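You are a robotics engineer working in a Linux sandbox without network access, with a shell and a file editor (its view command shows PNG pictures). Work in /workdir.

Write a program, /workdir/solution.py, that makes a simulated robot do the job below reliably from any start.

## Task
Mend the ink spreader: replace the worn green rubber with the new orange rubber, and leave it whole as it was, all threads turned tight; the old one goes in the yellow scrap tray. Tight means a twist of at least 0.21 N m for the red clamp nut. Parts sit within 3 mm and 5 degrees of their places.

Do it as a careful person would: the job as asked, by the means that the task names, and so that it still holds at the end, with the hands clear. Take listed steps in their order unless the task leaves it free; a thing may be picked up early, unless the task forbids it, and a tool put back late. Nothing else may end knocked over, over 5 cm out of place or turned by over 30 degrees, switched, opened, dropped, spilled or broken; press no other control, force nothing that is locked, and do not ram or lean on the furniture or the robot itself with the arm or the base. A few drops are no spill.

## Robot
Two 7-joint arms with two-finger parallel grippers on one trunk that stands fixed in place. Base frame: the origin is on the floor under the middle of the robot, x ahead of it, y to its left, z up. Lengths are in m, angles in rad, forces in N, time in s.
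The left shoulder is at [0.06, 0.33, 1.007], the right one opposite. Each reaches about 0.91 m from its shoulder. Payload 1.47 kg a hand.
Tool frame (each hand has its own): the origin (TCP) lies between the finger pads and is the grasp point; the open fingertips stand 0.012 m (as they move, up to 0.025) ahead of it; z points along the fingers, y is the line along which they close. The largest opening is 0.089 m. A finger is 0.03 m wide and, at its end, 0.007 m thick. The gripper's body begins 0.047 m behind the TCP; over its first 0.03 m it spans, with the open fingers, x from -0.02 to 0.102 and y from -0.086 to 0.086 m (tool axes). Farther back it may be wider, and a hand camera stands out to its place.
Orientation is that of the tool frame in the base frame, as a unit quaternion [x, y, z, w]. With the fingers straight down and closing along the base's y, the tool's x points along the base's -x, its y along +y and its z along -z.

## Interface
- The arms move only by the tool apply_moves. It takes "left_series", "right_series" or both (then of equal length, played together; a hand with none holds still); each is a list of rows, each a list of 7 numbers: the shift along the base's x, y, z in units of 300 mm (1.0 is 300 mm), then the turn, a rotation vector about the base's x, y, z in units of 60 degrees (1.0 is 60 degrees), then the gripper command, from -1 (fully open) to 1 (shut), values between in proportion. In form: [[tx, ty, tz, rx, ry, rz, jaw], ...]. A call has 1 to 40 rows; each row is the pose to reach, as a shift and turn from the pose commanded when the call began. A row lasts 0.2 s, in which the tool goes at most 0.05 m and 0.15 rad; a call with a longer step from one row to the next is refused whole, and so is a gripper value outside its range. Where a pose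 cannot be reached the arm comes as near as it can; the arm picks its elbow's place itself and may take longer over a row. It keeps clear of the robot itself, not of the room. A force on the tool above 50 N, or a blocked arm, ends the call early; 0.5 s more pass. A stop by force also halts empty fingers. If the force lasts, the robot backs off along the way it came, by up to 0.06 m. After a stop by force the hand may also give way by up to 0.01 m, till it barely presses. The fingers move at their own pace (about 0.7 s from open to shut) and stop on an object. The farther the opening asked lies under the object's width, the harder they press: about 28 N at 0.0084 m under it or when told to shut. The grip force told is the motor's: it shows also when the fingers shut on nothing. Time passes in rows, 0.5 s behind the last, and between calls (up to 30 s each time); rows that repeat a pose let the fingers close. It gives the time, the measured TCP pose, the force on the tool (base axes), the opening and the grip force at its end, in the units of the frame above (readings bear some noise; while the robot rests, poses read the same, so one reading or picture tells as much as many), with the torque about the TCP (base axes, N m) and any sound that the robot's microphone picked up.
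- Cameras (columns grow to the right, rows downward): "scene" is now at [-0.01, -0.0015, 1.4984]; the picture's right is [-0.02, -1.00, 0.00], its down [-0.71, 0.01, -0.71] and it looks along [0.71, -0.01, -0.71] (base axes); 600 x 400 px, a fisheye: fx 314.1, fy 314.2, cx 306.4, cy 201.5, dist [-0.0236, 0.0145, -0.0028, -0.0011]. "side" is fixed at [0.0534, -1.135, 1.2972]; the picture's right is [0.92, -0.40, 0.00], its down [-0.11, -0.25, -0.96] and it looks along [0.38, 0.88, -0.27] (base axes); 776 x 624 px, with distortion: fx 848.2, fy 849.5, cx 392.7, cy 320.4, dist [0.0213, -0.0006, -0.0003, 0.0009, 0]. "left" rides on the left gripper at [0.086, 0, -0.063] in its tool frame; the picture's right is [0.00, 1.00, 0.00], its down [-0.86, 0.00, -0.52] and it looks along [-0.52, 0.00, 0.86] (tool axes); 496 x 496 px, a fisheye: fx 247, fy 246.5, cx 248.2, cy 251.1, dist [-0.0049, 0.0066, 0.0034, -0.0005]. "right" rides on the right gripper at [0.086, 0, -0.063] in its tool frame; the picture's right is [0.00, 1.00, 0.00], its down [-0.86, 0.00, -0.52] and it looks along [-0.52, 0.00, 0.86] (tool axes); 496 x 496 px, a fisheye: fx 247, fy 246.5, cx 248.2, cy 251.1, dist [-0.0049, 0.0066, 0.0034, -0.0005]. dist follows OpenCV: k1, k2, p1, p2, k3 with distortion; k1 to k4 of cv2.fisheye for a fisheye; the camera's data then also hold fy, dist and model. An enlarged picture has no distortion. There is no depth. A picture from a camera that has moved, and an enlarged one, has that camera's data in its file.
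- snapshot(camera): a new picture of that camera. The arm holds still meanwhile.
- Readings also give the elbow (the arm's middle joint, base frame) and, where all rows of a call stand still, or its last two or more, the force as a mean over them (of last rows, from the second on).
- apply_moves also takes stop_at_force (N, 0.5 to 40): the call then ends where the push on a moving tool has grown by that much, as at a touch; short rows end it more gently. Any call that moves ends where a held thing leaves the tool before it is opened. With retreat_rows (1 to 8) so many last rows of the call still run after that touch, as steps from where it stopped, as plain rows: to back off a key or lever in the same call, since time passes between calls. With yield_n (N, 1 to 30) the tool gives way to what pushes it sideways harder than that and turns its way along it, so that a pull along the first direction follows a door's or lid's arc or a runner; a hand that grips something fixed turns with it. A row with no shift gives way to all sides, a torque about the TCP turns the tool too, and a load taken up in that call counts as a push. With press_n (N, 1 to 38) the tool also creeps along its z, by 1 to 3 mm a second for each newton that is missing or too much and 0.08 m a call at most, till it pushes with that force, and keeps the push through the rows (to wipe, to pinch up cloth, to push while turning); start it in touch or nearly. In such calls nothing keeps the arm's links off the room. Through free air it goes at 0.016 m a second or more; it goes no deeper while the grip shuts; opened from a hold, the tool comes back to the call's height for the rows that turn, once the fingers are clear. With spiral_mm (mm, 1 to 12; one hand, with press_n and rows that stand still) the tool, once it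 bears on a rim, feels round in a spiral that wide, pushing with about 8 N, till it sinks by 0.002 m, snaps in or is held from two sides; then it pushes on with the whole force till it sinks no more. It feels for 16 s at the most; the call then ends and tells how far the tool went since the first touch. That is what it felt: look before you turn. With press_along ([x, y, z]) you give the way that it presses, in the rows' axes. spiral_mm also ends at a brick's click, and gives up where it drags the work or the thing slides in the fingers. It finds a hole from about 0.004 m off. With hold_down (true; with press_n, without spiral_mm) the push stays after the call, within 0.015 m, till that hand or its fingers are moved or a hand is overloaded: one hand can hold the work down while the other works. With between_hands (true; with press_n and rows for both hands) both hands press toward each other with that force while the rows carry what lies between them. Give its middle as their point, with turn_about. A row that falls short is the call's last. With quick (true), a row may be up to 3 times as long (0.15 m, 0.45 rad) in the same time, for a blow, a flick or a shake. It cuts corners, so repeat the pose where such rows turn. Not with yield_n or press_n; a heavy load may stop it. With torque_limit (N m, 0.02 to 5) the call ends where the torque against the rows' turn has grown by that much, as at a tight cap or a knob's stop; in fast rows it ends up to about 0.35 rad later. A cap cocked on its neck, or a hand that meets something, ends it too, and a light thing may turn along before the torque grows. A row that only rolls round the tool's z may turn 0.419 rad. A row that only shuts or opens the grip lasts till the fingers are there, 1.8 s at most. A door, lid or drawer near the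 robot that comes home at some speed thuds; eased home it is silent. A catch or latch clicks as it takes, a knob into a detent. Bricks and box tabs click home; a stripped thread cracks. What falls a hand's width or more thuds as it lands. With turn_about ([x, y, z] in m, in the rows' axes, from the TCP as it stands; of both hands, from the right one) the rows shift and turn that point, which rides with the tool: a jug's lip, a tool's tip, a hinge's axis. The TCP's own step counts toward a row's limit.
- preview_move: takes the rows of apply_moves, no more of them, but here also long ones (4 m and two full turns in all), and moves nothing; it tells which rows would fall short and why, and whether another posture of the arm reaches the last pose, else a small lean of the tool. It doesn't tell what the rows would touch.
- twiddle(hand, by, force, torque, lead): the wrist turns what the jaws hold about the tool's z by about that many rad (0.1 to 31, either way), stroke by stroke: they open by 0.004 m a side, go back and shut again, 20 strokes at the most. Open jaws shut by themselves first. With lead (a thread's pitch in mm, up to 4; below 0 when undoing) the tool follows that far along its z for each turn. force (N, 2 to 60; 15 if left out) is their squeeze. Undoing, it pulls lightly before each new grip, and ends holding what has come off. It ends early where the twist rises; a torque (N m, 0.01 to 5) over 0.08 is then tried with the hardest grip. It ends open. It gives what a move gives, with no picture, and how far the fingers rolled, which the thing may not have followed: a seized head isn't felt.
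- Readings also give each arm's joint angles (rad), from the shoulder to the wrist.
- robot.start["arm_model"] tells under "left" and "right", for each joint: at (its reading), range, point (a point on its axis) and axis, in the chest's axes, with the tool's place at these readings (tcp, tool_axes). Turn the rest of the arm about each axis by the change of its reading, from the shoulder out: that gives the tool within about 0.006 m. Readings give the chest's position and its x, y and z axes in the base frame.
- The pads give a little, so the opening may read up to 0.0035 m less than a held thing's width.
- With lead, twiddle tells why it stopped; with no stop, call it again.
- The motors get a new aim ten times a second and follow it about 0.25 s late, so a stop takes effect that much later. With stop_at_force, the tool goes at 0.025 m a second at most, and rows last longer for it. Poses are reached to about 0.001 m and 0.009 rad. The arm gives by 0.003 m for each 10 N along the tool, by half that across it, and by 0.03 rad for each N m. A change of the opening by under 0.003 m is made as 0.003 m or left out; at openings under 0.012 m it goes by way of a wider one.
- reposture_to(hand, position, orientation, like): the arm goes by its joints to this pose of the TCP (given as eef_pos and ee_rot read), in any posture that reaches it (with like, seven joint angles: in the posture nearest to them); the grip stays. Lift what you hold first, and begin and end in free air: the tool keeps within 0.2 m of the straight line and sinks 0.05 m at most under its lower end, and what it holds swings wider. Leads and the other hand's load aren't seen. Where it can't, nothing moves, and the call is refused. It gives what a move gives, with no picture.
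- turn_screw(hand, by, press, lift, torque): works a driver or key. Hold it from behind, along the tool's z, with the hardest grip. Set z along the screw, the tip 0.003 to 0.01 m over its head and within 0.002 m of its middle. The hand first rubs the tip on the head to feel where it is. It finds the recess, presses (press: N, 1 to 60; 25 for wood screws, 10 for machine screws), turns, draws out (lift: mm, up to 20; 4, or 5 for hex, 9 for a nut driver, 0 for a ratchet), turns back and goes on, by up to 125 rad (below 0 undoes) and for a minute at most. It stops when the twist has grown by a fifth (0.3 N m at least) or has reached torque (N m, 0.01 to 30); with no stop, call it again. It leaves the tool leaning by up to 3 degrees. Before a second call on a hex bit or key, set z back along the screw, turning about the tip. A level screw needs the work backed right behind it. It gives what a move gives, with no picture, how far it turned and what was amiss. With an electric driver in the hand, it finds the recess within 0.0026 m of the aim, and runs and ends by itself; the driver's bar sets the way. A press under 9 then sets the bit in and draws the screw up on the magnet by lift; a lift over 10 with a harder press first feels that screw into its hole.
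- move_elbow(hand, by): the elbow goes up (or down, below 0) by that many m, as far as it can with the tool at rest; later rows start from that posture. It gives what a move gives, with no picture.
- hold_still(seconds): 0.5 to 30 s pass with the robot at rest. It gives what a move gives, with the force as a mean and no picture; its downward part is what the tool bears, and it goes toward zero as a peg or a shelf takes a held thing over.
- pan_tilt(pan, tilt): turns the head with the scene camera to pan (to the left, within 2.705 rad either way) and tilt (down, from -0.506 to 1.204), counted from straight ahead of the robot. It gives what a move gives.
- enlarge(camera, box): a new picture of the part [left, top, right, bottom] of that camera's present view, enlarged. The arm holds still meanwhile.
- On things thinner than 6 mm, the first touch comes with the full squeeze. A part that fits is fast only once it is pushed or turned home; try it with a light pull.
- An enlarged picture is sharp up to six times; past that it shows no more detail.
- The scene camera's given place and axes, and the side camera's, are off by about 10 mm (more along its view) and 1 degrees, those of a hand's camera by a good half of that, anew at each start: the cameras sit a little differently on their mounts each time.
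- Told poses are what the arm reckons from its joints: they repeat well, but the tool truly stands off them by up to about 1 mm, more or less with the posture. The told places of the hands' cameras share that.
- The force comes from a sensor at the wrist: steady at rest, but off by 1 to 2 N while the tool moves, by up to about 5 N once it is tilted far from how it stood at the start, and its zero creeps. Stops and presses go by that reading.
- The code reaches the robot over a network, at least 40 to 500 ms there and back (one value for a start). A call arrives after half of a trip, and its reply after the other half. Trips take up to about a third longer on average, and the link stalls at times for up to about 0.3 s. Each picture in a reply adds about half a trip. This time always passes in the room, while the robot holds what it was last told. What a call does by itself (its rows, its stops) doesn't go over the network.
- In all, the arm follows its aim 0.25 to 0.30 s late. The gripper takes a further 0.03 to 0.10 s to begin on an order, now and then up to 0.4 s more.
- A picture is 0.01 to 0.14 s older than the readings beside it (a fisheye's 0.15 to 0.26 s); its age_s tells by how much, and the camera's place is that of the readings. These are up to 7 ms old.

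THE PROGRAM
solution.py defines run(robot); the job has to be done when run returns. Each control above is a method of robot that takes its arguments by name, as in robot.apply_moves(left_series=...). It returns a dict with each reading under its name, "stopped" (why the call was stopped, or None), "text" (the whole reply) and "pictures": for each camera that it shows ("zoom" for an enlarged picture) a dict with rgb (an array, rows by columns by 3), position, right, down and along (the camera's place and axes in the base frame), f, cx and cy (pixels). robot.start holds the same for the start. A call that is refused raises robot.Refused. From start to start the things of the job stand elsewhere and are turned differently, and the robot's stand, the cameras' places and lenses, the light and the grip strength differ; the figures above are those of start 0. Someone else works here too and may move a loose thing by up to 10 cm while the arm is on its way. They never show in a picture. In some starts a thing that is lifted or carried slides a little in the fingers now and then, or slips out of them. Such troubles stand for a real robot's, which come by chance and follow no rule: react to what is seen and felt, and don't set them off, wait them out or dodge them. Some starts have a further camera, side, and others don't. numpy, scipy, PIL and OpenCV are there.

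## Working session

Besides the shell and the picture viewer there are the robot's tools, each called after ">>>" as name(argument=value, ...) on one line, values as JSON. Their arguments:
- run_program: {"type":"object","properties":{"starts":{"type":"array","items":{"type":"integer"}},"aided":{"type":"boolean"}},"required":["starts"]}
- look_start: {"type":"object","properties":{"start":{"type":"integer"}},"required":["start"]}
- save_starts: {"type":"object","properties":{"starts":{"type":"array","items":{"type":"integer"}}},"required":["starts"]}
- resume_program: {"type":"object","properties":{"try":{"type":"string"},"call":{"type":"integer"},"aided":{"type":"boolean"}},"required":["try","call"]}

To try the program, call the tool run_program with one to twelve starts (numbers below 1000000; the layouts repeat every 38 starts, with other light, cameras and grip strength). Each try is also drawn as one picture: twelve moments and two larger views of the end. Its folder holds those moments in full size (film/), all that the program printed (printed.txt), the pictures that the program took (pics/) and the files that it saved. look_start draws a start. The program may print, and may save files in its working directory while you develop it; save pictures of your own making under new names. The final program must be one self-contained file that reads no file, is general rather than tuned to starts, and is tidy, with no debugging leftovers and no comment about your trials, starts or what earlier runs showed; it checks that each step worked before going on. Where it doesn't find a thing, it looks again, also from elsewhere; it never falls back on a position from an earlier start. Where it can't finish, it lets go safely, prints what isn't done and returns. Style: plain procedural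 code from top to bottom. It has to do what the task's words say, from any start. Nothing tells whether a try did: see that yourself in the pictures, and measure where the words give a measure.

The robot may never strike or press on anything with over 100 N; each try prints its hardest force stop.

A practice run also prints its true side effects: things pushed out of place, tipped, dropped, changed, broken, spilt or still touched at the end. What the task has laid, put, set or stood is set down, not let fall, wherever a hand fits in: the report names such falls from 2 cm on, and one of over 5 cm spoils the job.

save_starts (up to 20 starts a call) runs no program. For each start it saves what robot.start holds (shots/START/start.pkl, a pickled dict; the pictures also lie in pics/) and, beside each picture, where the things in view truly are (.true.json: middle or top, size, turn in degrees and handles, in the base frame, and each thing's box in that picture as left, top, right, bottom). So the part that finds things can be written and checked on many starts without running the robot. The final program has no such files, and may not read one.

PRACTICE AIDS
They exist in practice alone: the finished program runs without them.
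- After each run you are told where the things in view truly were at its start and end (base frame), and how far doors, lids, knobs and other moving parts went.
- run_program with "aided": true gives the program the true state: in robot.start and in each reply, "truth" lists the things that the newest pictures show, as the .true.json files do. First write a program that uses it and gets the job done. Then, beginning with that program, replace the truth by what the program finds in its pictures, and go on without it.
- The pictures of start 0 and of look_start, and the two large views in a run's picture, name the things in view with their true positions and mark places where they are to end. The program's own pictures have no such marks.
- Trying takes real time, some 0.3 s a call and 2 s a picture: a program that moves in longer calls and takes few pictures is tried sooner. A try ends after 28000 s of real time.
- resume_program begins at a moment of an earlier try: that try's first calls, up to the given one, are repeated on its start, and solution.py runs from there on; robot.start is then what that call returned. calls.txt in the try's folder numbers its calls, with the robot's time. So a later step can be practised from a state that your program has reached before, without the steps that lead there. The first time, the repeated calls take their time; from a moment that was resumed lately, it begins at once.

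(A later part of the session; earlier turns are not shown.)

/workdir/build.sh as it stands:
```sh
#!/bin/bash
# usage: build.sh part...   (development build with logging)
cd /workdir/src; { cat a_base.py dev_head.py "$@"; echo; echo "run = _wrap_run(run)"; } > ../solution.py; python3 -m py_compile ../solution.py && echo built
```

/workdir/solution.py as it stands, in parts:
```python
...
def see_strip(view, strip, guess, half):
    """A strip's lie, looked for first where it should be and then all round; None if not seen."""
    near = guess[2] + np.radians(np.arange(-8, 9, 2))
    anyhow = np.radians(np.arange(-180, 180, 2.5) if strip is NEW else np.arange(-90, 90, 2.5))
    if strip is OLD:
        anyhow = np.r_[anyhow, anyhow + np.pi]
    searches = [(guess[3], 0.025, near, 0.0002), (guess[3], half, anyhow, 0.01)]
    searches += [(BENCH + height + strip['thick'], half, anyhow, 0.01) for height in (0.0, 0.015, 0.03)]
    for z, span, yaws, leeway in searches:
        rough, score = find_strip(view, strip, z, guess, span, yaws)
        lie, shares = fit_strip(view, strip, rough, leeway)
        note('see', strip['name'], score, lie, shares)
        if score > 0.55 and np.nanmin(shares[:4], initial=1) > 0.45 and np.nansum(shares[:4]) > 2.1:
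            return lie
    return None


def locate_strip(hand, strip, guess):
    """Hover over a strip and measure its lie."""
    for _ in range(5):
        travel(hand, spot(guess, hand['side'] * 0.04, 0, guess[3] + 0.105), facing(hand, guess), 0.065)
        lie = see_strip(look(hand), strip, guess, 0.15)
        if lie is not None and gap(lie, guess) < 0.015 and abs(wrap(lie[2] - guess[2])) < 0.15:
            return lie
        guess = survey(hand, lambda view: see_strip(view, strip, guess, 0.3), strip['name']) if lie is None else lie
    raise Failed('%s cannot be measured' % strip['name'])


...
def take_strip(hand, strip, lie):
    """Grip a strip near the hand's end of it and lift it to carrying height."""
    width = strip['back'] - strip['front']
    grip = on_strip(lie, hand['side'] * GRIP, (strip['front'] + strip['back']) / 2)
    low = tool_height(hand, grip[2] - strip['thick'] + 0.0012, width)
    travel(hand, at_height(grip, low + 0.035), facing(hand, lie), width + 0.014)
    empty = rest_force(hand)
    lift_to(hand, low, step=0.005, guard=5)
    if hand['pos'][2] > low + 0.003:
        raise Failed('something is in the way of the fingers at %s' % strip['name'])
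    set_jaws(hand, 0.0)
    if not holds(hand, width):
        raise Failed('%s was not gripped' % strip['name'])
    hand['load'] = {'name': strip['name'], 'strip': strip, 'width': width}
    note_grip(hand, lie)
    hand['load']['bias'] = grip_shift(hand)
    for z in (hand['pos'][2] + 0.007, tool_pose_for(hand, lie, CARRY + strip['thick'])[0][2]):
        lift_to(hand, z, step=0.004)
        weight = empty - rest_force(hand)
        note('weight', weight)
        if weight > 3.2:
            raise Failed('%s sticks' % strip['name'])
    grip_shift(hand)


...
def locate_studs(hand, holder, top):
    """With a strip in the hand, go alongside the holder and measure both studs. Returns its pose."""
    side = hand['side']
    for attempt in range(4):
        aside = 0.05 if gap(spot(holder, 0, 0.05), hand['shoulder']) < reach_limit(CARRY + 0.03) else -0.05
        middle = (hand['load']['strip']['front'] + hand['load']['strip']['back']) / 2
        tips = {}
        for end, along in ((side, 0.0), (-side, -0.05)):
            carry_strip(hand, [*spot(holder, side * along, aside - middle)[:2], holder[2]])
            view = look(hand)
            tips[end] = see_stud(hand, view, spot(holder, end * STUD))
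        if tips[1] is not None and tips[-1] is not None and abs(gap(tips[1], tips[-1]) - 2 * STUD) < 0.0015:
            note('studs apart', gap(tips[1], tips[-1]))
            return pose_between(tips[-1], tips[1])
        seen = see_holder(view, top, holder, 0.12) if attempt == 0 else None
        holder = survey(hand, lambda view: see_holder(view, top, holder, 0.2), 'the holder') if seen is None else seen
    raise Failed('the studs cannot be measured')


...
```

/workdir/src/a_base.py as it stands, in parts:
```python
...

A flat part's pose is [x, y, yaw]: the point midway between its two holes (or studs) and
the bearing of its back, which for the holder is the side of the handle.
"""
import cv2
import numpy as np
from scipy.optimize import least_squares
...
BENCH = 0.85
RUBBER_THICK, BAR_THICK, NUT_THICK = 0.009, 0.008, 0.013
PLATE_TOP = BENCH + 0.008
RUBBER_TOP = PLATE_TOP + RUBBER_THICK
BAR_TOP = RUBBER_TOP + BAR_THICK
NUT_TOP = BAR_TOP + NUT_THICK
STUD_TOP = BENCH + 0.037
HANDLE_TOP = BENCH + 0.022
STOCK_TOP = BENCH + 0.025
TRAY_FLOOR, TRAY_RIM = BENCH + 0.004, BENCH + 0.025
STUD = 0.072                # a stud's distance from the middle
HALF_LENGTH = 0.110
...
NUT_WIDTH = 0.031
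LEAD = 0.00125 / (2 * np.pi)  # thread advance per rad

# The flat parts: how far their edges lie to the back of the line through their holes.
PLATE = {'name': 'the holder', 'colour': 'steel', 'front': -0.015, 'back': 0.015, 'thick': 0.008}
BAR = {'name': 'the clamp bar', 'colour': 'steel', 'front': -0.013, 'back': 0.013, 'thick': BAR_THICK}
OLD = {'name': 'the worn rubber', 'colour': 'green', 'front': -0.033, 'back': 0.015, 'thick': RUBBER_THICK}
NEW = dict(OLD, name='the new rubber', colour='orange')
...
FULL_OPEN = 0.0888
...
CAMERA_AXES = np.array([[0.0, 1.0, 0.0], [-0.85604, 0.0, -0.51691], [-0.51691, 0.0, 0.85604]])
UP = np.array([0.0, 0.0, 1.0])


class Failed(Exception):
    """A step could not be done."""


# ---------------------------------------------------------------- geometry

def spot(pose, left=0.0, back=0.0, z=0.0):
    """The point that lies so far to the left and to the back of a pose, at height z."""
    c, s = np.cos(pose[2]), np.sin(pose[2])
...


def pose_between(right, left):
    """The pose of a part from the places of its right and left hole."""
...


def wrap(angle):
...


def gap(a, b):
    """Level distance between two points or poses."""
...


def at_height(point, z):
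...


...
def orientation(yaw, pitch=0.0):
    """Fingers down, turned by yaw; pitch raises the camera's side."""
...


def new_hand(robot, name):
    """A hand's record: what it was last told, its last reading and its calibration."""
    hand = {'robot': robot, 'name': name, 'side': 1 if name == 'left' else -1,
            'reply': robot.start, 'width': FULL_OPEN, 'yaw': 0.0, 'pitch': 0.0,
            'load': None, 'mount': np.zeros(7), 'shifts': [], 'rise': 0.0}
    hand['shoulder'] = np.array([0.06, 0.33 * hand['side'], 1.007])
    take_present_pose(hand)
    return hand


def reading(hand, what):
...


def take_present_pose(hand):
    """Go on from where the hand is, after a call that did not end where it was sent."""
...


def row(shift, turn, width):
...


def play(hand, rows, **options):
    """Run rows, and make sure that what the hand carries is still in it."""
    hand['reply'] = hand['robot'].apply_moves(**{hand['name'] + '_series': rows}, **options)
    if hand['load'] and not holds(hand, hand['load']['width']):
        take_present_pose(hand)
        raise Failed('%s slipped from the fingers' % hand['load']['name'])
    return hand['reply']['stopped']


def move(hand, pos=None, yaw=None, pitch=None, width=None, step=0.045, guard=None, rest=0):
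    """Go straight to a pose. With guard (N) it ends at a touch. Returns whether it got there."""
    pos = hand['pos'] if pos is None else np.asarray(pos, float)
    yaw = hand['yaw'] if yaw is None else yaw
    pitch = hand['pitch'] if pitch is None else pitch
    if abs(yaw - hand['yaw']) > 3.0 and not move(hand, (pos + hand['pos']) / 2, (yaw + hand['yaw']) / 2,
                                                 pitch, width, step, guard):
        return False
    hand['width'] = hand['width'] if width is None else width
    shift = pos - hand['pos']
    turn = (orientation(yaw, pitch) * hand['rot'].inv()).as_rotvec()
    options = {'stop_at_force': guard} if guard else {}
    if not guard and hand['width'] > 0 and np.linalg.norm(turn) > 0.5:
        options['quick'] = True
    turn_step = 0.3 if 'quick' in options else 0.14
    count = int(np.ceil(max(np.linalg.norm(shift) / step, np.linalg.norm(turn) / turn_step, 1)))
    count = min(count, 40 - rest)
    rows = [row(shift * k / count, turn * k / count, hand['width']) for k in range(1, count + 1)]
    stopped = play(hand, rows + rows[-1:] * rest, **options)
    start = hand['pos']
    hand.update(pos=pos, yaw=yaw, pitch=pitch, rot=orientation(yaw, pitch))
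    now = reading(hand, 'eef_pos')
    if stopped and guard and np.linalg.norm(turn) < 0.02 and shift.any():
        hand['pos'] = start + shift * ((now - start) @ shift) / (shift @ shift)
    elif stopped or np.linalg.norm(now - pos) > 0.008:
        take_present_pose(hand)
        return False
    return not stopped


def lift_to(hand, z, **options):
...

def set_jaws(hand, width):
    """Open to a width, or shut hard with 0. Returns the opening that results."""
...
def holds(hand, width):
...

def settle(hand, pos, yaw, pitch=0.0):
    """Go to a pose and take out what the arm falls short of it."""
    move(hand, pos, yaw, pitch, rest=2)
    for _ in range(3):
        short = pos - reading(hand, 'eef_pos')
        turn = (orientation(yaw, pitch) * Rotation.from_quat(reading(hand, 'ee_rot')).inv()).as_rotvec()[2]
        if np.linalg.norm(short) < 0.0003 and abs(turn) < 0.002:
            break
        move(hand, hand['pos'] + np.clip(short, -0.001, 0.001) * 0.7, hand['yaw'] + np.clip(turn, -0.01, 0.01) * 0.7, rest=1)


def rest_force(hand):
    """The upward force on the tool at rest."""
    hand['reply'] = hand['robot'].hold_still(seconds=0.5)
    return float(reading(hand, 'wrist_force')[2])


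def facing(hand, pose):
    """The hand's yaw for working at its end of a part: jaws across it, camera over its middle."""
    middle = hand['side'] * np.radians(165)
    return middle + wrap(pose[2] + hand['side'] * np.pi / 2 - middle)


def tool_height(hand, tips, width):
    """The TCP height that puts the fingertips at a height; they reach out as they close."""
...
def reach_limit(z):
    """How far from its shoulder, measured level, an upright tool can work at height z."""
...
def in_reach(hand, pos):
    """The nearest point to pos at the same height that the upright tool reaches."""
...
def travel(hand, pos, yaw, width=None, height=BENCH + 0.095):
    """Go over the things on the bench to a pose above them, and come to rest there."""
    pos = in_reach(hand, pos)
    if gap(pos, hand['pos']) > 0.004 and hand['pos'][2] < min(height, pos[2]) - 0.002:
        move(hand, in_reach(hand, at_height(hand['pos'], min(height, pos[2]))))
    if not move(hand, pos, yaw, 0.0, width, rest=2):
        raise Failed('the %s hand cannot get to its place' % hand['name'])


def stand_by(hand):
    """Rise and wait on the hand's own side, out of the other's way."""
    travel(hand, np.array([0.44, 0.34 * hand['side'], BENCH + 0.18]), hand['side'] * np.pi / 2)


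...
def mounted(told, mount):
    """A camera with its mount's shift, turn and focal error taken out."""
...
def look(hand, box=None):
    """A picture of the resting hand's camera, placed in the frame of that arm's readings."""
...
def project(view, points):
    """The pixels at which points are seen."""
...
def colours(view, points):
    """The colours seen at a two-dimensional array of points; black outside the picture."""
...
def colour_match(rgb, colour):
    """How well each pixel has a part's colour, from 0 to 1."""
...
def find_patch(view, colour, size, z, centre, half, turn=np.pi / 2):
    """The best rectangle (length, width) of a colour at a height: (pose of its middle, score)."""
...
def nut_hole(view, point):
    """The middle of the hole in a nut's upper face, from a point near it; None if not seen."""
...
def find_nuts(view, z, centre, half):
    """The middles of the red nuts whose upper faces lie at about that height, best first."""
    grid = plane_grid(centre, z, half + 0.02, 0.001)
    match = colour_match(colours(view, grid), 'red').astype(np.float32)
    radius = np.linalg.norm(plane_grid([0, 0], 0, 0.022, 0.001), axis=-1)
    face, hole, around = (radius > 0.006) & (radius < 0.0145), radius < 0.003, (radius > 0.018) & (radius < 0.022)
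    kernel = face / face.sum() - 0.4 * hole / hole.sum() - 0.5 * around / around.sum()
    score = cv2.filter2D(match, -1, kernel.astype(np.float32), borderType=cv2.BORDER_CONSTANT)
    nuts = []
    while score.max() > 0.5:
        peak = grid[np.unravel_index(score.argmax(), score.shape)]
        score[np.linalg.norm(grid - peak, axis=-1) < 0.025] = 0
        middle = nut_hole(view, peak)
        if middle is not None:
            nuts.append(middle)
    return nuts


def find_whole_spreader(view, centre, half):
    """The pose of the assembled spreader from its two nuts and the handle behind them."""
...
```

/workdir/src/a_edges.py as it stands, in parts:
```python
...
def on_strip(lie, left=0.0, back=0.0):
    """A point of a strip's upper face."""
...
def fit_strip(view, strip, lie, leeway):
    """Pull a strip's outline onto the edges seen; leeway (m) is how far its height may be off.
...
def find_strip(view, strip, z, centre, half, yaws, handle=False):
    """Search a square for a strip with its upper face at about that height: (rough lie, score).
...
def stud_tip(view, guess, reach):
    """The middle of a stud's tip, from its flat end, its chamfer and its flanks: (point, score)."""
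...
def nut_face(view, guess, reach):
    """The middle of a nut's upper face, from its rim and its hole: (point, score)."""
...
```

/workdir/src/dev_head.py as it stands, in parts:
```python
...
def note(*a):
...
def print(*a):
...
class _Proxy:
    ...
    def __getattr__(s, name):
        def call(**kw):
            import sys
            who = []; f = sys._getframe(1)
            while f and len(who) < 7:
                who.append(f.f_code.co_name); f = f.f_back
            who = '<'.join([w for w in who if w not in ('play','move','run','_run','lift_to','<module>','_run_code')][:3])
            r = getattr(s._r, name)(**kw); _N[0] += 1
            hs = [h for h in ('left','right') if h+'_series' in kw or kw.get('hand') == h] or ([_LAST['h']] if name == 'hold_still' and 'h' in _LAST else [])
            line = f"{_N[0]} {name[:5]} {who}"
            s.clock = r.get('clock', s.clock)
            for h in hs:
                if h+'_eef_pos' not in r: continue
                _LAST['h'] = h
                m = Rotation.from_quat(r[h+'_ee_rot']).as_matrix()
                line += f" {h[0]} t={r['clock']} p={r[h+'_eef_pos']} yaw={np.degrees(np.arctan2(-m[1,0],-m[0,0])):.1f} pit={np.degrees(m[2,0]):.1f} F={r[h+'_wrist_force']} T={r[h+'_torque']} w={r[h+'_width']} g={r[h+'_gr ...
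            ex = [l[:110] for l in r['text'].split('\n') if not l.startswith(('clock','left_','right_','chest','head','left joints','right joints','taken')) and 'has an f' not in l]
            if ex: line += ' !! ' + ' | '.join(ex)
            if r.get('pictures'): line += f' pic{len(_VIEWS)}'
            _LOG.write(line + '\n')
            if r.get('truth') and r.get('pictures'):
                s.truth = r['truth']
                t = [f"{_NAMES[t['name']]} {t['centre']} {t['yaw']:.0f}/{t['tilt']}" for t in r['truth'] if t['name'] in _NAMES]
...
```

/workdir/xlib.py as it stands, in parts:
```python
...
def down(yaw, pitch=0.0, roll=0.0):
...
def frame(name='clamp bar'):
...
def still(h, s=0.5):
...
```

```bash
cd /workdir; cp -r src src_old1; cd src; python3 - <<'EOF'
s=open('a_base.py').read()
s=s.replace('''A flat part's pose is [x, y, yaw]: the point midway between its two holes (or studs) and
the bearing of its back, which for the holder is the side of the handle.
"""''','''A flat part's pose is [x, y, yaw]: the point midway between its two holes (or studs) and
the bearing of its back, which for the holder is the side of the handle. A strip (the bar or
a rubber) has a lie: its pose, the height of its upper face and its slope towards its left end.
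Each hand works at its own end of the spreader. The record "job" holds where things were last seen.
"""''')
s=s.replace('''LEAD = 0.00125 / (2 * np.pi)  # thread advance per rad
''','''LEAD = 0.00125 / (2 * np.pi)    # thread advance per rad
THREAD = 0.0076                 # a nut's way from the start of the thread to its seat
''')
s=s.replace('''UP = np.array([0.0, 0.0, 1.0])
''','''UP = np.array([0.0, 0.0, 1.0])

# The way of working.
GRIP = 0.068                    # a strip is gripped this far from its middle
NUT_GRIP = 0.003                # the fingertips stay this far above a nut's underside
CARRY = STUD_TOP + 0.008        # the underside of what is carried just clears the studs
PARK_LEFT, PARK_BACK = 0.085, 0.06      # the nuts wait beside the handle, the bar on it
STROKE = 5.5                    # rad that one hand turns at a time
INNER, OUTER = np.radians([190, 272])   # between these yaws a hand is clear of the other at OUTER
TIGHT, TIGHT_ENOUGH = 0.33, 0.26        # N m, both with a margin over the 0.21 asked for
''')
s=s.replace('''            'load': None, 'mount': np.zeros(7), 'shifts': [], 'rise': 0.0}
''','''            'load': None, 'mount': np.zeros(7), 'shifts': [], 'rise': 0.0, 'unloaded': 0.0,
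            'nut': 'the %s nut' % name, 'undone': 0.0}
''')
s=s.replace('''    """A hand's record: what it was last told, its last reading and its calibration."""
''','''    """A hand's record: what it was last told, its last reading, its calibration and its load.

    "undone" is how far above its seat the hand's nut is, or None while it is off the thread.
    """
''')
s=s.replace('''        take_present_pose(hand)
        raise Failed('%s slipped from the fingers' % hand['load']['name'])''','''        raise Failed('%s slipped from the fingers' % hand['load']['name'])''')
a=s.index('def settle('); b=s.index('def facing(')
s=s[:a]+'''def settle(hand, pos, yaw, pitch=0.0):
    """Go to a pose and take out what the arm falls short of it."""
    move(hand, pos, yaw, pitch, rest=2)
    for _ in range(4):
        short = at_height(pos - reading(hand, 'eef_pos'), 0)
        turn = (orientation(yaw, pitch) * Rotation.from_quat(reading(hand, 'ee_rot')).inv()).as_rotvec()[2]
        if np.linalg.norm(short) < 0.0006 and abs(turn) < 0.005:
            break
        move(hand, hand['pos'] + np.clip(short, -0.001, 0.001) * 0.7,
             hand['yaw'] + np.clip(turn, -0.01, 0.01) * 0.7, rest=1)


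def rest(hand):
    """Hold still. Returns the upward force on the tool and the torque about it."""
    hand['reply'] = hand['robot'].hold_still(seconds=0.5)
    return float(reading(hand, 'wrist_force')[2]), reading(hand, 'torque')


'''+s[b:]
s=s.replace('step=0.045, guard=None, rest=0):','step=0.045, guard=None, pause=0):').replace('count = min(count, 40 - rest)','count = min(count, 40 - pause)').replace('rows[-1:] * rest','rows[-1:] * pause').replace('rest=2','pause=2').replace('rest=1','pause=1')
s=s.replace('''    travel(hand, np.array([0.44, 0.34 * hand['side'], BENCH + 0.18]), hand['side'] * np.pi / 2)
''','''    place = np.array([0.44, 0.37 * hand['side'], BENCH + 0.18])
    if np.linalg.norm(hand['pos'] - place) > 0.01:
        travel(hand, place, hand['side'] * np.pi)
''')
s=s.replace('''        middle = nut_hole(view, peak)
        if middle is not None:
            nuts.append(middle)
''','''        middle, quality = nut_hole(view, peak), 1.0
        if middle is None:
            middle, quality = nut_face(view, peak, 0.004)
        if quality > 0.5:
            nuts.append(middle)
''')
open('a_base.py','w').write(s)
EOF
cat > b_prep.py <<'EOF'


# ---------------------------------------------------------------- taking hold and letting go

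def take_hold(hand, point, yaw, width, what):
    """Come down round a thing of that width and shut the fingers, their tips ending at a point."""
    low = tool_height(hand, point[2], width)
    travel(hand, at_height(point, low + 0.03), yaw, width + 0.014)
    if gap(hand['pos'], point) > 0.003:
        raise Failed('%s is out of reach' % what)
    hand['unloaded'] = rest(hand)[0]
    for _ in range(2):
        if hand['pos'][2] > low + 0.002:
            lift_to(hand, low, step=0.005, guard=4)
    if hand['pos'][2] > low + 0.002:
        raise Failed('something is in the way of the fingers at %s' % what)
    set_jaws(hand, 0.0)
    if not holds(hand, width):
        raise Failed('%s was not gripped' % what)


def take_as_load(hand, name, width):
    hand['load'] = {'name': name, 'width': width, 'home': hand['pos'], 'yaw': hand['yaw']}


def pull(hand):
    """How hard what the hand holds pulls it down."""
    return hand['unloaded'] - rest(hand)[0]


def lower_to_touch(hand, expected):
    """Lower the load until it rests on something. Returns how far above the expected TCP height."""
    for _ in range(4):
        start = hand['pos'][2]
        lift_to(hand, tool_height(hand, BENCH - 0.002, hand['load']['width']), step=0.003, guard=3.5)
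        if abs(hand['pos'][2] - expected) < 0.002 or hand['pos'][2] > start - 0.002:
            break
    note('touch', hand['pos'][2] - expected)
    return hand['pos'][2] - expected


def release(hand):
    """Open the fingers a little and rise."""
    hand['load'] = None
    set_jaws(hand, min(float(reading(hand, 'width')) + 0.016, FULL_OPEN))
    move(hand, in_reach(hand, at_height(hand['pos'], max(hand['pos'][2], BENCH + 0.09))))


def let_go(hand, job):
    """After a trouble: put back what the hand still carries, or note where it was lost, and rise."""
    take_present_pose(hand)
    load = hand['load']
    try:
        if load and holds(hand, load['width']):
            if gap(hand['pos'], load['home']) > 0.002:
                lift_to(hand, max(hand['pos'][2], tool_height(hand, CARRY + 0.003, load['width'])), step=0.004)
                move(hand, at_height(load['home'], hand['pos'][2]), load['yaw'], step=0.03, pause=2)
            lower_to_touch(hand, load['home'][2])
    except Failed:
        take_present_pose(hand)
    if load:
        job[load['name']][:2] += (hand['pos'] - load['home'])[:2]
    if hand['pos'][2] < BENCH + 0.088 or load:
        release(hand)


# ---------------------------------------------------------------- getting ready

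def survey(hand, find, what):
    """Look over the hand's side of the bench from one place after another until find sees its thing."""
    side = hand['side']
    for x, y, z, yaw in ((0.54, 0.18, 0.25, 0.15), (0.60, 0.10, 0.22, 0.5), (0.46, 0.28, 0.30, 0.15),
                         (0.62, 0.26, 0.22, 1.2), (0.52, 0.02, 0.28, 0.6), (0.56, 0.20, 0.25, 3.1)):
        travel(hand, np.array([x, y * side, BENCH + z]), yaw * side, FULL_OPEN)
        found = find(look(hand))
        if found is not None:
            return found
    raise Failed('%s is not to be seen' % what)


def see_spreader(view):
    return find_whole_spreader(view, [0.58, 0.0], 0.32)


def see_tray(view):
    pose, score = find_patch(view, 'yellow', (0.28, 0.13), TRAY_RIM - 0.005, [0.58, -0.28], 0.36)
    note('tray', pose, score)
    return pose if score > 0.45 else None


def see_stock(view):
    pose, score = find_patch(view, 'orange', (0.22, 0.048), STOCK_TOP, [0.58, 0.28], 0.36)
    return np.r_[spot(pose, 0, 0.009)[:2], pose[2], STOCK_TOP, 0.0] if score > 0.6 else None


def see_holder(view, top, centre, half):
    """The holder's pose, from its handle and the strip that lies uppermost on it; None if not seen."""
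    strip, z = top
    rough, score = find_strip(view, strip, z, centre, half, np.radians(np.arange(-90, 90, 2.0)), handle=True)
    lie, shares = fit_strip(view, strip, rough, 0.0002)
    note('holder', rough[:3], score, lie[:3], shares)
    if score < 0.55:
        return None
    return lie[:3] if np.nansum(shares[:4]) > 2.1 else rough[:3]


def locate_holder(hand, job):
    """Send the other hand aside, hover over the holder and measure its pose afresh."""
    stand_by(hand['other'])
    for _ in range(5):
        guess = job['holder']
        travel(hand, spot(guess, hand['side'] * 0.04, 0, BENCH + 0.125), facing(hand, guess), 0.065)
        seen = see_holder(look(hand), job['top'], guess, 0.13)
        if seen is not None and gap(seen, guess) < 0.015 and abs(seen[2] - guess[2]) < 0.15:
            job['holder'] = seen
            return seen
        if seen is None:
            seen = survey(hand, lambda view: see_holder(view, job['top'], guess, 0.2), 'the holder')
        job['holder'] = seen
    raise Failed('the holder cannot be measured')


def find_spreader(hand, job):
    stand_by(hand['other'])
    job['holder'] = survey(hand, see_spreader, 'the spreader')


def calibrate(hand, job):
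    """Work out how the hand's camera sits from views of the two nuts."""
    stand_by(hand['other'])
    side, spreader, sightings = hand['side'], job['holder'], []
    for yaw, z in ((3.0, 0.15), (1.0, 0.15), (1.3, 0.085), (3.0, 0.085), (4.7, 0.085), (4.9, 0.15)):
        travel(hand, spot(spreader, 0.05 * side, -0.005, BENCH + z), yaw * side, FULL_OPEN)
        view = look(hand)
        for nut in find_nuts(view, NUT_TOP, spreader, 0.12):
            for end in (-1, 1):
                if gap(nut, spot(spreader, end * STUD)) < 0.035:
                    sightings.append((view['told'], end, project(view, nut)))

    def misfit(guess):
        errors = [guess[:7] / ([0.02] * 3 + [0.035] * 3 + [0.01])]
        for told, end, pixel in sightings:
            view, nut = mounted(told, guess[:7]), spot(guess[7:], end * STUD, 0, NUT_TOP)
            errors.append((project(view, nut) - pixel) / view['f'] * np.linalg.norm(nut - view['place']) * 1000)
        return np.concatenate(errors)

    fit = least_squares(misfit, np.r_[np.zeros(7), spreader], x_scale=0.001, loss='soft_l1', f_scale=0.3)
    note('calib', len(sightings), fit.x * 1000, np.abs(fit.fun[7:]).max(initial=0), np.std(fit.fun[7:]))
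    if len(sightings) < 7 or np.percentile(abs(fit.fun[7:]), 85) > 0.7:
        find_spreader(hand, job)
        raise Failed('the views of the %s camera do not agree' % hand['name'])
    hand['mount'], job['holder'] = fit.x[:7], fit.x[7:]


def feel_height(hand, job):
    """Touch the clamp bar with the shut fingers, to know this arm's height error."""
    holder = locate_holder(hand, job)
    travel(hand, spot(holder, hand['side'] * 0.032, 0, BAR_TOP + 0.045), facing(hand, holder), 0.0)
    expected = tool_height(hand, BAR_TOP, 0.0)
    touched = not lift_to(hand, expected - 0.006, step=0.003, guard=2.5)
    rise = reading(hand, 'eef_pos')[2] - expected
    note('rise', rise)
    if not touched or abs(rise) > 0.004:
        raise Failed('the clamp bar is not felt at its height')
    hand['rise'] += rise
    lift_to(hand, BENCH + 0.095)


def nearer_hand(hands, pose):
    return min(hands, key=lambda hand: gap(spot(pose, hand['side'] * 0.06), hand['shoulder']))


def overreach(hands, pose):
    """How far beyond the hands' easy reach the work lies with the holder at a pose."""
    return max(gap(spot(pose, hand['side'] * GRIP, PARK_BACK), hand['shoulder']) for hand in hands) - 0.68


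def slide_spreader(hand, job, goal):
    """Take the assembled spreader by its end and slide it over the bench to a pose."""
    holder = locate_holder(hand, job)
    grip = (hand['side'] * 0.096, (OLD['front'] + OLD['back']) / 2)
    take_hold(hand, spot(holder, *grip, BENCH + 0.004), facing(hand, holder), OLD['back'] - OLD['front'], 'the spreader')
    if move(hand, spot(goal, *grip, hand['pos'][2]), facing(hand, goal), step=0.005, guard=12):
        job['holder'] = goal
    release(hand)
    if gap(locate_holder(hand, job), goal) > 0.01:
        raise Failed('the spreader did not slide to its place')


def draw_near(hand, job):
    """Slide the spreader towards the robot if one of the hands could not work at it where it lies."""
    hands, goal = (hand, hand['other']), locate_holder(hand, job).copy()
    if overreach(hands, goal) > 0 or abs(goal[2]) > 0.75:
        job.setdefault('home', goal.copy())
        goal[2] = np.clip(goal[2], -0.35, 0.35)
        while overreach(hands, goal) > -0.012 and goal[0] > 0.45:
            goal[0] -= 0.005
        slide_spreader(hand, job, goal)
EOF
cat > c_strips.py <<'EOF'


# ---------------------------------------------------------------- bar and rubbers

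def see_strip(view, strip, guess, half):
    """A strip's lie, looked for first where it should be and then all round; None if not seen."""
    near = guess[2] + np.radians(np.arange(-8, 9, 2))
    anyhow = np.radians(np.arange(-90, 90 if strip is BAR else 270, 2.5))
    searches = [(guess[3], 0.025, near, 0.0002), (guess[3], half, anyhow, 0.01)]
    searches += [(BENCH + height + strip['thick'], half, anyhow, 0.01) for height in (0.0, 0.015, 0.03)]
    for z, span, yaws, leeway in searches:
        rough, score = find_strip(view, strip, z, guess, span, yaws)
        lie, shares = fit_strip(view, strip, rough, leeway)
        note('see', strip['name'], score, lie, shares)
        if (score > 0.55 and np.nanmin(shares[:4], initial=1) > 0.45 and np.nansum(shares[:4]) > 2.1
                and np.nansum(shares[4:]) > 0.5):
            return lie
    return None


def locate_strip(hand, job, strip):
    """Hover over a strip and measure its lie."""
    name = strip['name']
    for _ in range(5):
        guess = job[name]
        travel(hand, spot(guess, hand['side'] * 0.04, 0, guess[3] + 0.105), facing(hand, guess), 0.065)
        lie = see_strip(look(hand), strip, guess, 0.15)
        job[name] = survey(hand, lambda view: see_strip(view, strip, guess, 0.3), name) if lie is None else lie
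        if lie is not None and gap(lie, guess) < 0.015 and abs(wrap(lie[2] - guess[2])) < 0.15:
            return lie.copy()
    raise Failed('%s cannot be measured' % name)


def tool_frame(hand):
    return reading(hand, 'eef_pos'), Rotation.from_quat(reading(hand, 'ee_rot'))


def remember_grip(hand, lie):
    """Keep where the holes of the held strip are in the tool's frame."""
    place, turn = tool_frame(hand)
    hand['load']['holes'] = turn.inv().apply(on_strip(lie, np.array([-STUD, STUD])) - place)


def held_lie(hand):
    place, turn = tool_frame(hand)
    right, left = place + turn.apply(hand['load']['holes'])
    return np.r_[pose_between(right, left), (right[2] + left[2]) / 2, (left[2] - right[2]) / (2 * STUD)]


def tool_pose_for(hand, pose, underside):
    """The tool's position, yaw and pitch that put the held strip level at a pose and a height."""
    right, left = hand['load']['holes']
    pitch = np.arctan((left - right)[2] / (left - right)[0])
    line = orientation(0.0, pitch).apply(left - right)
    yaw = facing(hand, pose)
    yaw += wrap(pose[2] + np.pi / 2 - np.arctan2(line[1], line[0]) - yaw)
    middle = spot(pose, 0, 0, underside + hand['load']['strip']['thick'])
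    return middle - orientation(yaw, pitch).apply((right + left) / 2), yaw, pitch


def grip_shift(hand):
    """How the held strip is seen to lie against what is remembered: left, back, yaw, height at the grip, slope."""
    strip, lie = hand['load']['strip'], held_lie(hand)
    squash = (strip['back'] - strip['front'] - reading(hand, 'width')) / 2
    squeezed = dict(strip, front=strip['front'] + squash, back=strip['back'] - squash)
    seen, shares = fit_strip(look(hand), squeezed, lie, 0.01)
    shift = seen - lie
    shift[:2] = Rotation.from_euler('z', -lie[2]).apply([*shift[:2], 0])[1::-1]
    shift[3] += shift[4] * hand['side'] * GRIP
    note('grip', shift * 1000, shares)
    if not min(shares[:2]) > 0.3 or np.nansum(shares[2:]) < 0.7:
        raise Failed('%s does not sit in the fingers as it should' % strip['name'])
    return shift


def check_grip(hand):
    """Look at the held strip and take in how it has slid. Lengthwise and in height only clear slides count."""
    shift = grip_shift(hand) - hand['load']['bias']
    shift *= abs(shift) > [0.002, 0.0, 0.0, 0.002, 0.012]
    lie = held_lie(hand)
    remember_grip(hand, np.r_[spot(lie, *shift[:2])[:2], lie[2] + shift[2],
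                              lie[3] + shift[3] - shift[4] * hand['side'] * GRIP, lie[4] + shift[4]])


def take_strip(hand, job, strip):
    """Find a strip, grip it near the hand's end of it and lift it to carrying height."""
    lie = locate_strip(hand, job, strip)
    width = strip['back'] - strip['front']
    grip = on_strip(lie, hand['side'] * GRIP, (strip['front'] + strip['back']) / 2)
    take_hold(hand, grip + UP * (0.0012 - strip['thick']), facing(hand, lie), width, strip['name'])
    take_as_load(hand, strip['name'], width)
    hand['load']['strip'] = strip
    remember_grip(hand, lie)
    most = np.array([0.0013, 0.0, 0.0, 0.001, 0.006])
    hand['load']['bias'] = np.clip(grip_shift(hand), -most, most)
    lowest = lie[3] - strip['thick'] - abs(lie[4]) * HALF_LENGTH
    start = hand['pos'][2]
    for height in (0.007, max(CARRY - lowest, 0.01)):
        lift_to(hand, start + height, step=0.004)
        if pull(hand) > 3.2:
            raise Failed('%s sticks' % strip['name'])
    check_grip(hand)
    carry_strip(hand, lie)


def carry_strip(hand, pose):
    """Carry the held strip level to above a pose."""
    pos, yaw, pitch = tool_pose_for(hand, pose, CARRY)
    if not move(hand, pos, yaw, pitch, step=0.03, pause=2):
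        raise Failed('the %s hand cannot get to its place' % hand['name'])


def set_strip_down(hand, job, pose, floor):
    """Carry the held strip to a pose and set it down on the surface at that height."""
    name = hand['load']['name']
    carry_strip(hand, pose)
    check_grip(hand)
    carry_strip(hand, pose)
    above = lower_to_touch(hand, tool_pose_for(hand, pose, floor)[0][2])
    job[name] = held_lie(hand)
    release(hand)
    if abs(above) > 0.004:
        raise Failed('%s came to rest on something else' % name)


def see_stud(hand, view, guess):
    """A stud's tip, from an enlarged picture of where it should be."""
    corner = np.round(project(view, at_height(guess, STUD_TOP - 0.002))) - 45
    corner = np.clip(corner, 0, np.array(view['rgb'].shape[1::-1]) - 90)
    tip, score = stud_tip(look(hand, [int(v) for v in (*corner, *(corner + 90))]), guess, 0.005)
    note('stud', (tip - at_height(guess, STUD_TOP)) * 1000, score)
    if score < 0.33:
        raise Failed('a stud is not to be seen')
    return tip


def locate_studs(hand, holder):
    """With a strip in the hand, go alongside the holder and measure both studs. Returns its pose."""
    side, strip = hand['side'], hand['load']['strip']
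    aside = 0.05 if gap(spot(holder, 0, 0.05), hand['shoulder']) < reach_limit(CARRY + 0.03) else -0.05
    tips = {}
    for end, along in ((side, 0.0), (-side, -0.05)):
        carry_strip(hand, [*spot(holder, side * along, aside - (strip['front'] + strip['back']) / 2)[:2], holder[2]])
        tips[end] = see_stud(hand, look(hand), spot(holder, end * STUD))
    note('studs apart', gap(tips[1], tips[-1]))
    if abs(gap(tips[1], tips[-1]) - 2 * STUD) > 0.0015:
        raise Failed('the studs cannot be measured')
    return pose_between(tips[-1], tips[1])


def slips_over_studs(hand):
    """From just above the studs, lower the held strip a little way: whether both holes take them."""
    free_force, free_torque = rest(hand)
    for depth, most in ((0.004, 4.5), (0.002, 3.0), (0.002, 1.8)):
        lift_to(hand, hand['pos'][2] - depth, step=0.002)
        force, torque = rest(hand)
        note('push', force - free_force, np.linalg.norm(torque - free_torque))
        if force - free_force > most or np.linalg.norm(torque - free_torque) > 0.25:
            return False
    return True


def lay_on_studs(hand, job):
    """Put the held strip over the studs and down on what lies uppermost on the holder."""
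    name, floor = hand['load']['name'], job['top'][1]
    for left, back in ((0, 0), (0.0015, 0), (-0.0015, 0), (0, 0.001), (0, -0.001)):
        job['holder'] = locate_studs(hand, job['holder'])
        aim = [*spot(job['holder'], left, back)[:2], job['holder'][2]]
        carry_strip(hand, aim)
        check_grip(hand)
        settle(hand, *tool_pose_for(hand, aim, STUD_TOP + 0.002))
        if slips_over_studs(hand) and lower_to_touch(hand, tool_pose_for(hand, aim, floor)[0][2]) < 0.003:
            job[name] = np.r_[job['holder'], floor + hand['load']['strip']['thick'], 0.0]
            release(hand)
            return
        lift_to(hand, tool_pose_for(hand, aim, CARRY)[0][2], step=0.004)
        if pull(hand) > 3.2:
            break
    raise Failed('%s does not go over the studs' % name)


def take_bar_off(hand, job):
    """Lift the clamp bar off the studs and lay it on the handle."""
    if BAR['name'] not in job:
        job[BAR['name']] = np.r_[locate_holder(hand, job), BAR_TOP, 0.0]
    take_strip(hand, job, BAR)
    job['top'] = (OLD, RUBBER_TOP)
    set_strip_down(hand, job, [*spot(job['holder'], 0, PARK_BACK)[:2], job['holder'][2]], HANDLE_TOP)


def locate_tray(hand, job):
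    """Hover over the scrap tray and measure its pose."""
    for _ in range(5):
        guess = job['tray'] if 'tray' in job else survey(hand, see_tray, 'the scrap tray')
        travel(hand, spot(guess, hand['side'] * 0.04, 0, BENCH + 0.19), facing(hand, guess), 0.065)
        tray = see_tray(look(hand))
        job['tray'] = survey(hand, see_tray, 'the scrap tray') if tray is None else tray
        if tray is not None and gap(tray, guess) < 0.03:
            return tray
    raise Failed('the scrap tray cannot be measured')


def scrap_old_rubber(hand, job):
    """Lift the worn rubber off the studs, lay it in the tray and see that it lies inside."""
    job.setdefault(OLD['name'], np.r_[job['holder'], RUBBER_TOP, 0.0])
    tray = locate_tray(hand, job)
    take_strip(hand, job, OLD)
    job['top'] = (PLATE, PLATE_TOP)
    yaw = tray[2] + np.pi * round((job[OLD['name']][2] - tray[2]) / np.pi)
    set_strip_down(hand, job, [*spot([*tray[:2], yaw], 0, 0.009)[:2], yaw], TRAY_FLOOR)
    lie, tray = locate_strip(hand, job, OLD), locate_tray(hand, job)
    corners = spot(lie, np.array([-HALF_LENGTH, HALF_LENGTH]), np.array([[OLD['front']], [OLD['back']]]))
    within = Rotation.from_euler('z', -tray[2]).apply(corners.reshape(4, 3) - at_height(tray, 0))
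    note('in tray', abs(within).max(0), lie)
    if (abs(within) > [0.065, 0.14, 1]).any() or lie[3] > TRAY_RIM - 0.005:
        raise Failed('the worn rubber does not lie in the tray')


def put_strip_on(hand, job, strip):
    """Fetch a strip, lay it over the studs and see that it lies flat in its place."""
    if strip['name'] not in job:
        stand_by(hand['other'])
        job[strip['name']] = survey(hand, see_stock, strip['name'])
    if gap(job[strip['name']], job['holder']) > 0.055:
        locate_holder(hand, job)
    take_strip(hand, job, strip)
    lay_on_studs(hand, job)
    lie, z = locate_strip(hand, job, strip), job['top'][1] + strip['thick']
    note('laid', (lie - np.r_[job['holder'], z, 0]) * 1000)
    if gap(lie, job['holder']) > 0.005 or abs(lie[3] - z) > 0.003 or abs(lie[4]) > 0.02:
        raise Failed('%s does not lie in its place' % strip['name'])
    job['top'] = (strip, z)
EOF
cat > d_nuts.py <<'EOF'


# ---------------------------------------------------------------- nuts

def roll(hand, angle, advance=0.0, pace=0.41, **options):
    """Turn the tool about its own axis, rising by advance for each rad. Returns how far it turned."""
    count = max(1, int(np.ceil(abs(angle) / pace)))
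    rows = [row(UP * advance * angle * k / count, UP * angle * k / count, hand['width']) for k in range(1, count + 1)]
    start, wrist = hand['yaw'], reading(hand, 'joint angles')[6]
    if play(hand, rows, **options):
        hand['yaw'] += hand['side'] * (reading(hand, 'joint angles')[6] - wrist)
        take_present_pose(hand)
    else:
        hand['pos'] = hand['pos'] + UP * advance * angle
        hand['yaw'] += angle
        hand['rot'] = orientation(hand['yaw'])
    return hand['yaw'] - start


def grip_again(hand, yaw):
    """Let go of the nut, turn the wrist to a yaw and grip again. Returns the torque read while open."""
    set_jaws(hand, NUT_WIDTH + 0.011)
    roll(hand, yaw - hand['yaw'])
    torque = reading(hand, 'torque')[2]
    set_jaws(hand, 0.0)
    if not holds(hand, NUT_WIDTH):
        raise Failed('%s is not between the fingers' % hand['nut'])
    return torque


def long_stroke(hand, sense):
    """Turn the free-running nut through the wrist's whole range: up with sense 1, down with -1."""
    grip_again(hand, hand['yaw'] - hand['side'] * reading(hand, 'joint angles')[6] - sense * STROKE / 2)
    return roll(hand, sense * STROKE, LEAD) * LEAD


def nut_place(hand, job):
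    """Where the middle of the upper face of the hand's nut should be."""
    if hand['undone'] is None:
        return job[hand['nut']]
    return spot(job['holder'], hand['side'] * STUD, 0, NUT_TOP + hand['undone'])


def see_nut(view, guess, half, other):
    """The nut nearest to a guess, leaving out the other one; None if not seen."""
    for z in (guess[2], BENCH + NUT_THICK, NUT_TOP):
        sight = view['place'] + (other - view['place']) * (z - view['place'][2]) / (other[2] - view['place'][2])
        nuts = [nut for nut in find_nuts(view, z, guess, half) if gap(nut, sight) > 0.02]
        if nuts:
            return min(nuts, key=lambda nut: gap(nut, guess))
    return None


def locate_nut(hand, job, yaw):
    """Measure the middle of the upper face of the hand's nut, from straight above and then aslant."""
    guess, other = nut_place(hand, job), nut_place(hand['other'], job)
    for _ in range(5):
        rays = []
        for behind in (0.06, 0.0):
            travel(hand, spot([*guess[:2], yaw], 0, behind, max(guess[2] + 0.06, BENCH + 0.075)), yaw, NUT_WIDTH + 0.014)
            view = look(hand)
            nut = see_nut(view, guess, 0.13, other)
            if nut is None or gap(nut, guess) > (0.008 if behind else 0.03):
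                break
            rays.append((view['place'], (nut - view['place']) / np.linalg.norm(nut - view['place'])))
        else:
            sideways = [np.eye(3) - np.outer(ray, ray) for _, ray in rays]
            nut = np.linalg.solve(sum(sideways), sum(s @ place for s, (place, _) in zip(sideways, rays)))
            note('nut', (nut - guess) * 1000)
            return nut
        if hand['undone'] is not None:
            raise Failed('%s is not seen on its stud' % hand['nut'])
        guess = survey(hand, lambda view: see_nut(view, guess, 0.25, other), hand['nut']) if nut is None else nut
    raise Failed('%s cannot be measured' % hand['nut'])


def grip_nut(hand, nut, yaw):
    take_hold(hand, nut + UP * (NUT_GRIP - NUT_THICK), yaw, NUT_WIDTH, hand['nut'])


def nut_height(hand, underside):
    """The TCP height that puts the held nut's underside at a height."""
    return tool_height(hand, underside + NUT_GRIP, NUT_WIDTH)


def comes_free(hand):
    """Pull lightly at the gripped nut: whether it lifts. If it does not, the hand goes back."""
    z = hand['pos'][2]
    lift_to(hand, z + 0.004, step=0.002)
    force = pull(hand)
    note('pull', force)
    if force > 1.3:
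        lift_to(hand, z, step=0.002)
    return force <= 1.3


def lift_nut(hand):
    take_as_load(hand, hand['nut'], NUT_WIDTH)
    lift_to(hand, max(nut_height(hand, CARRY), hand['pos'][2]), step=0.005)


def pick_up_nut(hand, job):
    """Find the hand's loose nut and lift it. If it proves to be on the thread, it stays there."""
    yaw = facing(hand, job['holder'])
    nut = locate_nut(hand, job, yaw)
    if abs(nut[2] - BENCH - NUT_THICK) < 0.003:
        nut[2] = BENCH + NUT_THICK
    job[hand['nut']] = nut
    for turn in (0.0, 1.57, 0.79, 2.36):
        try:
            grip_nut(hand, nut, yaw + hand['side'] * turn)
            break
        except Failed:
            release(hand)
    else:
        raise Failed('%s cannot be gripped' % hand['nut'])
    if gap(nut, spot(job['holder'], hand['side'] * STUD)) < 0.005 and not comes_free(hand):
        hand['undone'] = nut[2] - NUT_TOP
    else:
        lift_nut(hand)


def hold_nut(hand, job, arrive, grip):
    """Grip the hand's nut on its stud, coming in at one yaw and shutting at another (from the holder's)."""
    nut = locate_nut(hand, job, job['holder'][2] + hand['side'] * arrive)
    grip_nut(hand, at_height(nut, NUT_TOP + hand['undone']), job['holder'][2] + hand['side'] * grip)


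def loosen_nuts(left, job):
    """Give each nut its first turn while the other hand keeps the spreader from turning along."""
    right = left['other']
    locate_holder(right, job)
    hold_nut(right, job, OUTER, OUTER)
    hold_nut(left, job, INNER, INNER)
    for hand in (left, right):
        hand['undone'] += roll(hand, OUTER - INNER, LEAD, pace=0.15) * LEAD
        note('loosened', reading(hand, 'torque'))
    release(right)
    stand_by(right)
    release(left)


def take_nut_off(hand, job):
    """Undo the hand's nut until it lifts off, and set it down beside the handle."""
    holder = locate_holder(hand, job)
    if hand['undone'] is None:
        pick_up_nut(hand, job)
    else:
        hold_nut(hand, job, np.pi / 2, np.pi / 2)
    while hand['undone'] is not None:
        if hand['undone'] > THREAD + 0.005:
            raise Failed('%s does not come off' % hand['nut'])
        hand['undone'] += long_stroke(hand, 1)
        if hand['undone'] > THREAD and comes_free(hand):
            job[hand['nut']], hand['undone'] = nut_place(hand, job), None
            lift_nut(hand)
    park = spot(holder, hand['side'] * PARK_LEFT, PARK_BACK, BENCH + NUT_THICK)
    roll(hand, facing(hand, holder) - hand['yaw'])
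    travel(hand, at_height(park, hand['pos'][2]), hand['yaw'])
    above = lower_to_touch(hand, nut_height(hand, BENCH))
    job[hand['nut']] = park
    release(hand)
    if above > 0.006:
        raise Failed('%s came to rest on something else' % hand['nut'])


def set_nut_on(hand, job):
    """Bring the held nut to its stud and lower it over the tip, onto the start of the thread."""
    side, holder = hand['side'], job['holder']
    yaw = facing(hand, holder)
    for left, back in ((0, 0), (0.0015, 0), (-0.0015, 0), (0, 0.0015), (0, -0.0015)):
        travel(hand, spot(holder, side * (STUD + 0.035), 0, nut_height(hand, CARRY)), yaw)
        view = look(hand)
        tip = see_stud(hand, view, spot(holder, side * STUD))
        tool = reading(hand, 'eef_pos')
        middle, score = nut_face(view, at_height(tool, tool[2] - nut_height(hand, -NUT_THICK)), 0.005)
        note('nut in hand', (middle - tool) * 1000, score)
        if score < 0.4 or gap(middle, tool) > 0.003:
            raise Failed('%s does not sit in the middle of the fingers' % hand['nut'])
        aim = tip - (middle - tool) + spot([0, 0, holder[2]], left, back)
        travel(hand, at_height(aim, hand['pos'][2]), yaw)
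        settle(hand, at_height(aim, nut_height(hand, STUD_TOP + 0.002)), yaw)
        seat = nut_height(hand, BAR_TOP + THREAD)
        for _ in range(2):
            if hand['pos'][2] > seat + 0.0015:
                lift_to(hand, seat - 0.003, step=0.002, guard=3)
        note('nut on', reading(hand, 'eef_pos')[2] - seat, reading(hand, 'wrist_force'))
        if hand['pos'][2] < seat + 0.002:
            job[hand['nut']], hand['load'] = at_height(tip, NUT_TOP + THREAD), None
            return
        lift_to(hand, nut_height(hand, CARRY), step=0.004)
    raise Failed('%s does not go over its stud' % hand['nut'])


def put_nut_on(hand, job):
    """Start the hand's nut on its thread and run it down to about a turn short of its seat."""
    locate_holder(hand, job)
    if hand['undone'] is None:
        pick_up_nut(hand, job)
    if hand['load']:
        set_nut_on(hand, job)
        undone = THREAD + long_stroke(hand, -1) + long_stroke(hand, -1)
        if comes_free(hand):
            lift_to(hand, hand['pos'][2] - 0.004, step=0.002, guard=3)
            raise Failed('the thread has not taken %s' % hand['nut'])
        hand['undone'] = undone
        while hand['undone'] > STROKE * LEAD + 0.0008:
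            hand['undone'] += long_stroke(hand, -1)
    release(hand)


def tighten(hand, job, snug):
    """Turn the gripped nut on in short strokes until it resists with the twist asked for.

    Once it is snug the hand goes in small steps and reads the twist at rest after each.
    """
    end, start = sorted(job['holder'][2] + hand['side'] * np.array([INNER, OUTER]))
    twists = []
    while hand['undone'] > -0.002:
        unloaded = grip_again(hand, start)
        while hand['yaw'] > end + 0.06:
            if snug:
                hand['undone'] += roll(hand, -0.08, LEAD) * LEAD
            else:
                hand['undone'] += roll(hand, end - hand['yaw'], LEAD, pace=0.15, torque_limit=0.12) * LEAD
            twists.append(rest(hand)[1][2] - unloaded)
            note('twist', twists[-1], hand['undone'] / LEAD)
            if twists[-1] >= TIGHT or max(twists[:-4], default=0) >= TIGHT_ENOUGH:
                return
            snug = max(twists[-5:]) > 0.07 or (snug and len(twists) < 5)
    raise Failed('%s does not get tight' % hand['nut'])


def tighten_nuts(left, job):
    """Tighten each nut while the other hand holds the spreader by the other, then try the first again."""
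    right = left['other']
    locate_holder(right, job)
    hold_nut(right, job, OUTER, OUTER)
    hold_nut(left, job, INNER, OUTER)
    for hand, snug in ((left, False), (right, False), (left, True)):
        tighten(hand, job, snug or hand['undone'] < 0.0003)
        if hand['undone'] > 0.003:
            raise Failed('%s binds before it is down' % hand['nut'])
        grip_again(hand, job['holder'][2] + hand['side'] * OUTER)
    release(left)
    stand_by(left)
    release(right)
EOF
cat > e_main.py <<'EOF'


# ---------------------------------------------------------------- the job

def slide_back(hand, job):
    if 'home' in job:
        slide_spreader(hand, job, job['home'])


def check_whole(hand, job):
    """See that both nuts sit on the bar, with the new rubber showing in front of it."""
    holder = locate_holder(hand, job)
    view = look(hand)
    by_nuts = find_whole_spreader(view, holder, 0.12)
    lip = spot(holder, np.linspace(-0.08, 0.08, 40)[:, None], np.linspace(-0.029, -0.02, 5), RUBBER_TOP)
    note('whole', by_nuts, holder, colour_match(colours(view, lip), 'orange').mean())
    if by_nuts is None or gap(by_nuts, holder) > 0.004 or colour_match(colours(view, lip), 'orange').mean() < 0.5:
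        raise Failed('the spreader does not look whole')


def attempt(step, hand, job, *more):
    """Do a step; after a trouble let go, look again and start it anew. Returns whether it got done."""
    for _ in range(5):
        try:
            step(hand, job, *more)
            return True
        except (Failed, hand['robot'].Refused) as trouble:
            print('Trouble: %s.' % trouble)
            let_go(hand, job)
            let_go(hand['other'], job)
    return False


def run(robot):
    left, right = new_hand(robot, 'left'), new_hand(robot, 'right')
    left['other'], right['other'] = right, left
    job = {'top': (BAR, BAR_TOP)}
    if not attempt(find_spreader, right, job):
        print('Nothing is done: the spreader was not found.')
        return
    near = nearer_hand((left, right), job['holder'])
    steps = [('calibrate the first camera', calibrate, near),
             ('bring the spreader within reach', draw_near, near),
             ('feel its height with the first hand', feel_height, near),
             ('calibrate the second camera', calibrate, near['other']),
             ('feel its height with the second hand', feel_height, near['other']),
             ('loosen the nuts', loosen_nuts, left),
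             ('take the left nut off', take_nut_off, left),
             ('take the right nut off', take_nut_off, right),
             ('take the clamp bar off', take_bar_off, right),
             ('put the worn rubber in the scrap tray', scrap_old_rubber, right),
             ('put the new rubber on', put_strip_on, left, NEW),
             ('put the clamp bar on', put_strip_on, left, BAR),
             ('put the left nut on', put_nut_on, left),
             ('put the right nut on', put_nut_on, right),
             ('tighten the nuts', tighten_nuts, left),
             ('slide the spreader back', slide_back, near),
             ('see that the spreader is whole', check_whole, near)]
    for done, (what, step, hand, *more) in enumerate(steps):
        note('STEP', what, _N[0], save_state(done, left, right, job))
        if not attempt(step, hand, job, *more):
            print('Not done: %s.' % '; '.join(later[0] for later in steps[done:]))
            break
    else:
        print('The spreader is mended.')
    for hand in (left, right):
        attempt(lambda hand, job: stand_by(hand), hand, job)
EOF
python3 - <<'EOF'
s=open('/workdir/src/dev_head.py').read()
s+='''
def save_state(k, left, right, job):
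    strip = lambda h: {a: b for a, b in h.items() if a not in ('robot', 'other')}
    _pickle.dump((k, strip(left), strip(right), job), open('state%02d.pkl' % k, 'wb')); return left['robot'].clock
'''
s=s.replace("'<module>','_run_code')","'<module>','_run_code','attempt','_run_module_as_main')")
open('/workdir/src/dev_head.py','w').write(s)
EOF
cd ..; ./build.sh a_edges.py b_prep.py c_strips.py d_nuts.py e_main.py; python3 -m pyflakes solution.py 2>&1 | head; grep -n "rest_force\|rest=" solution.py
```

```text
built
python3.13: No module named pyflakes
```

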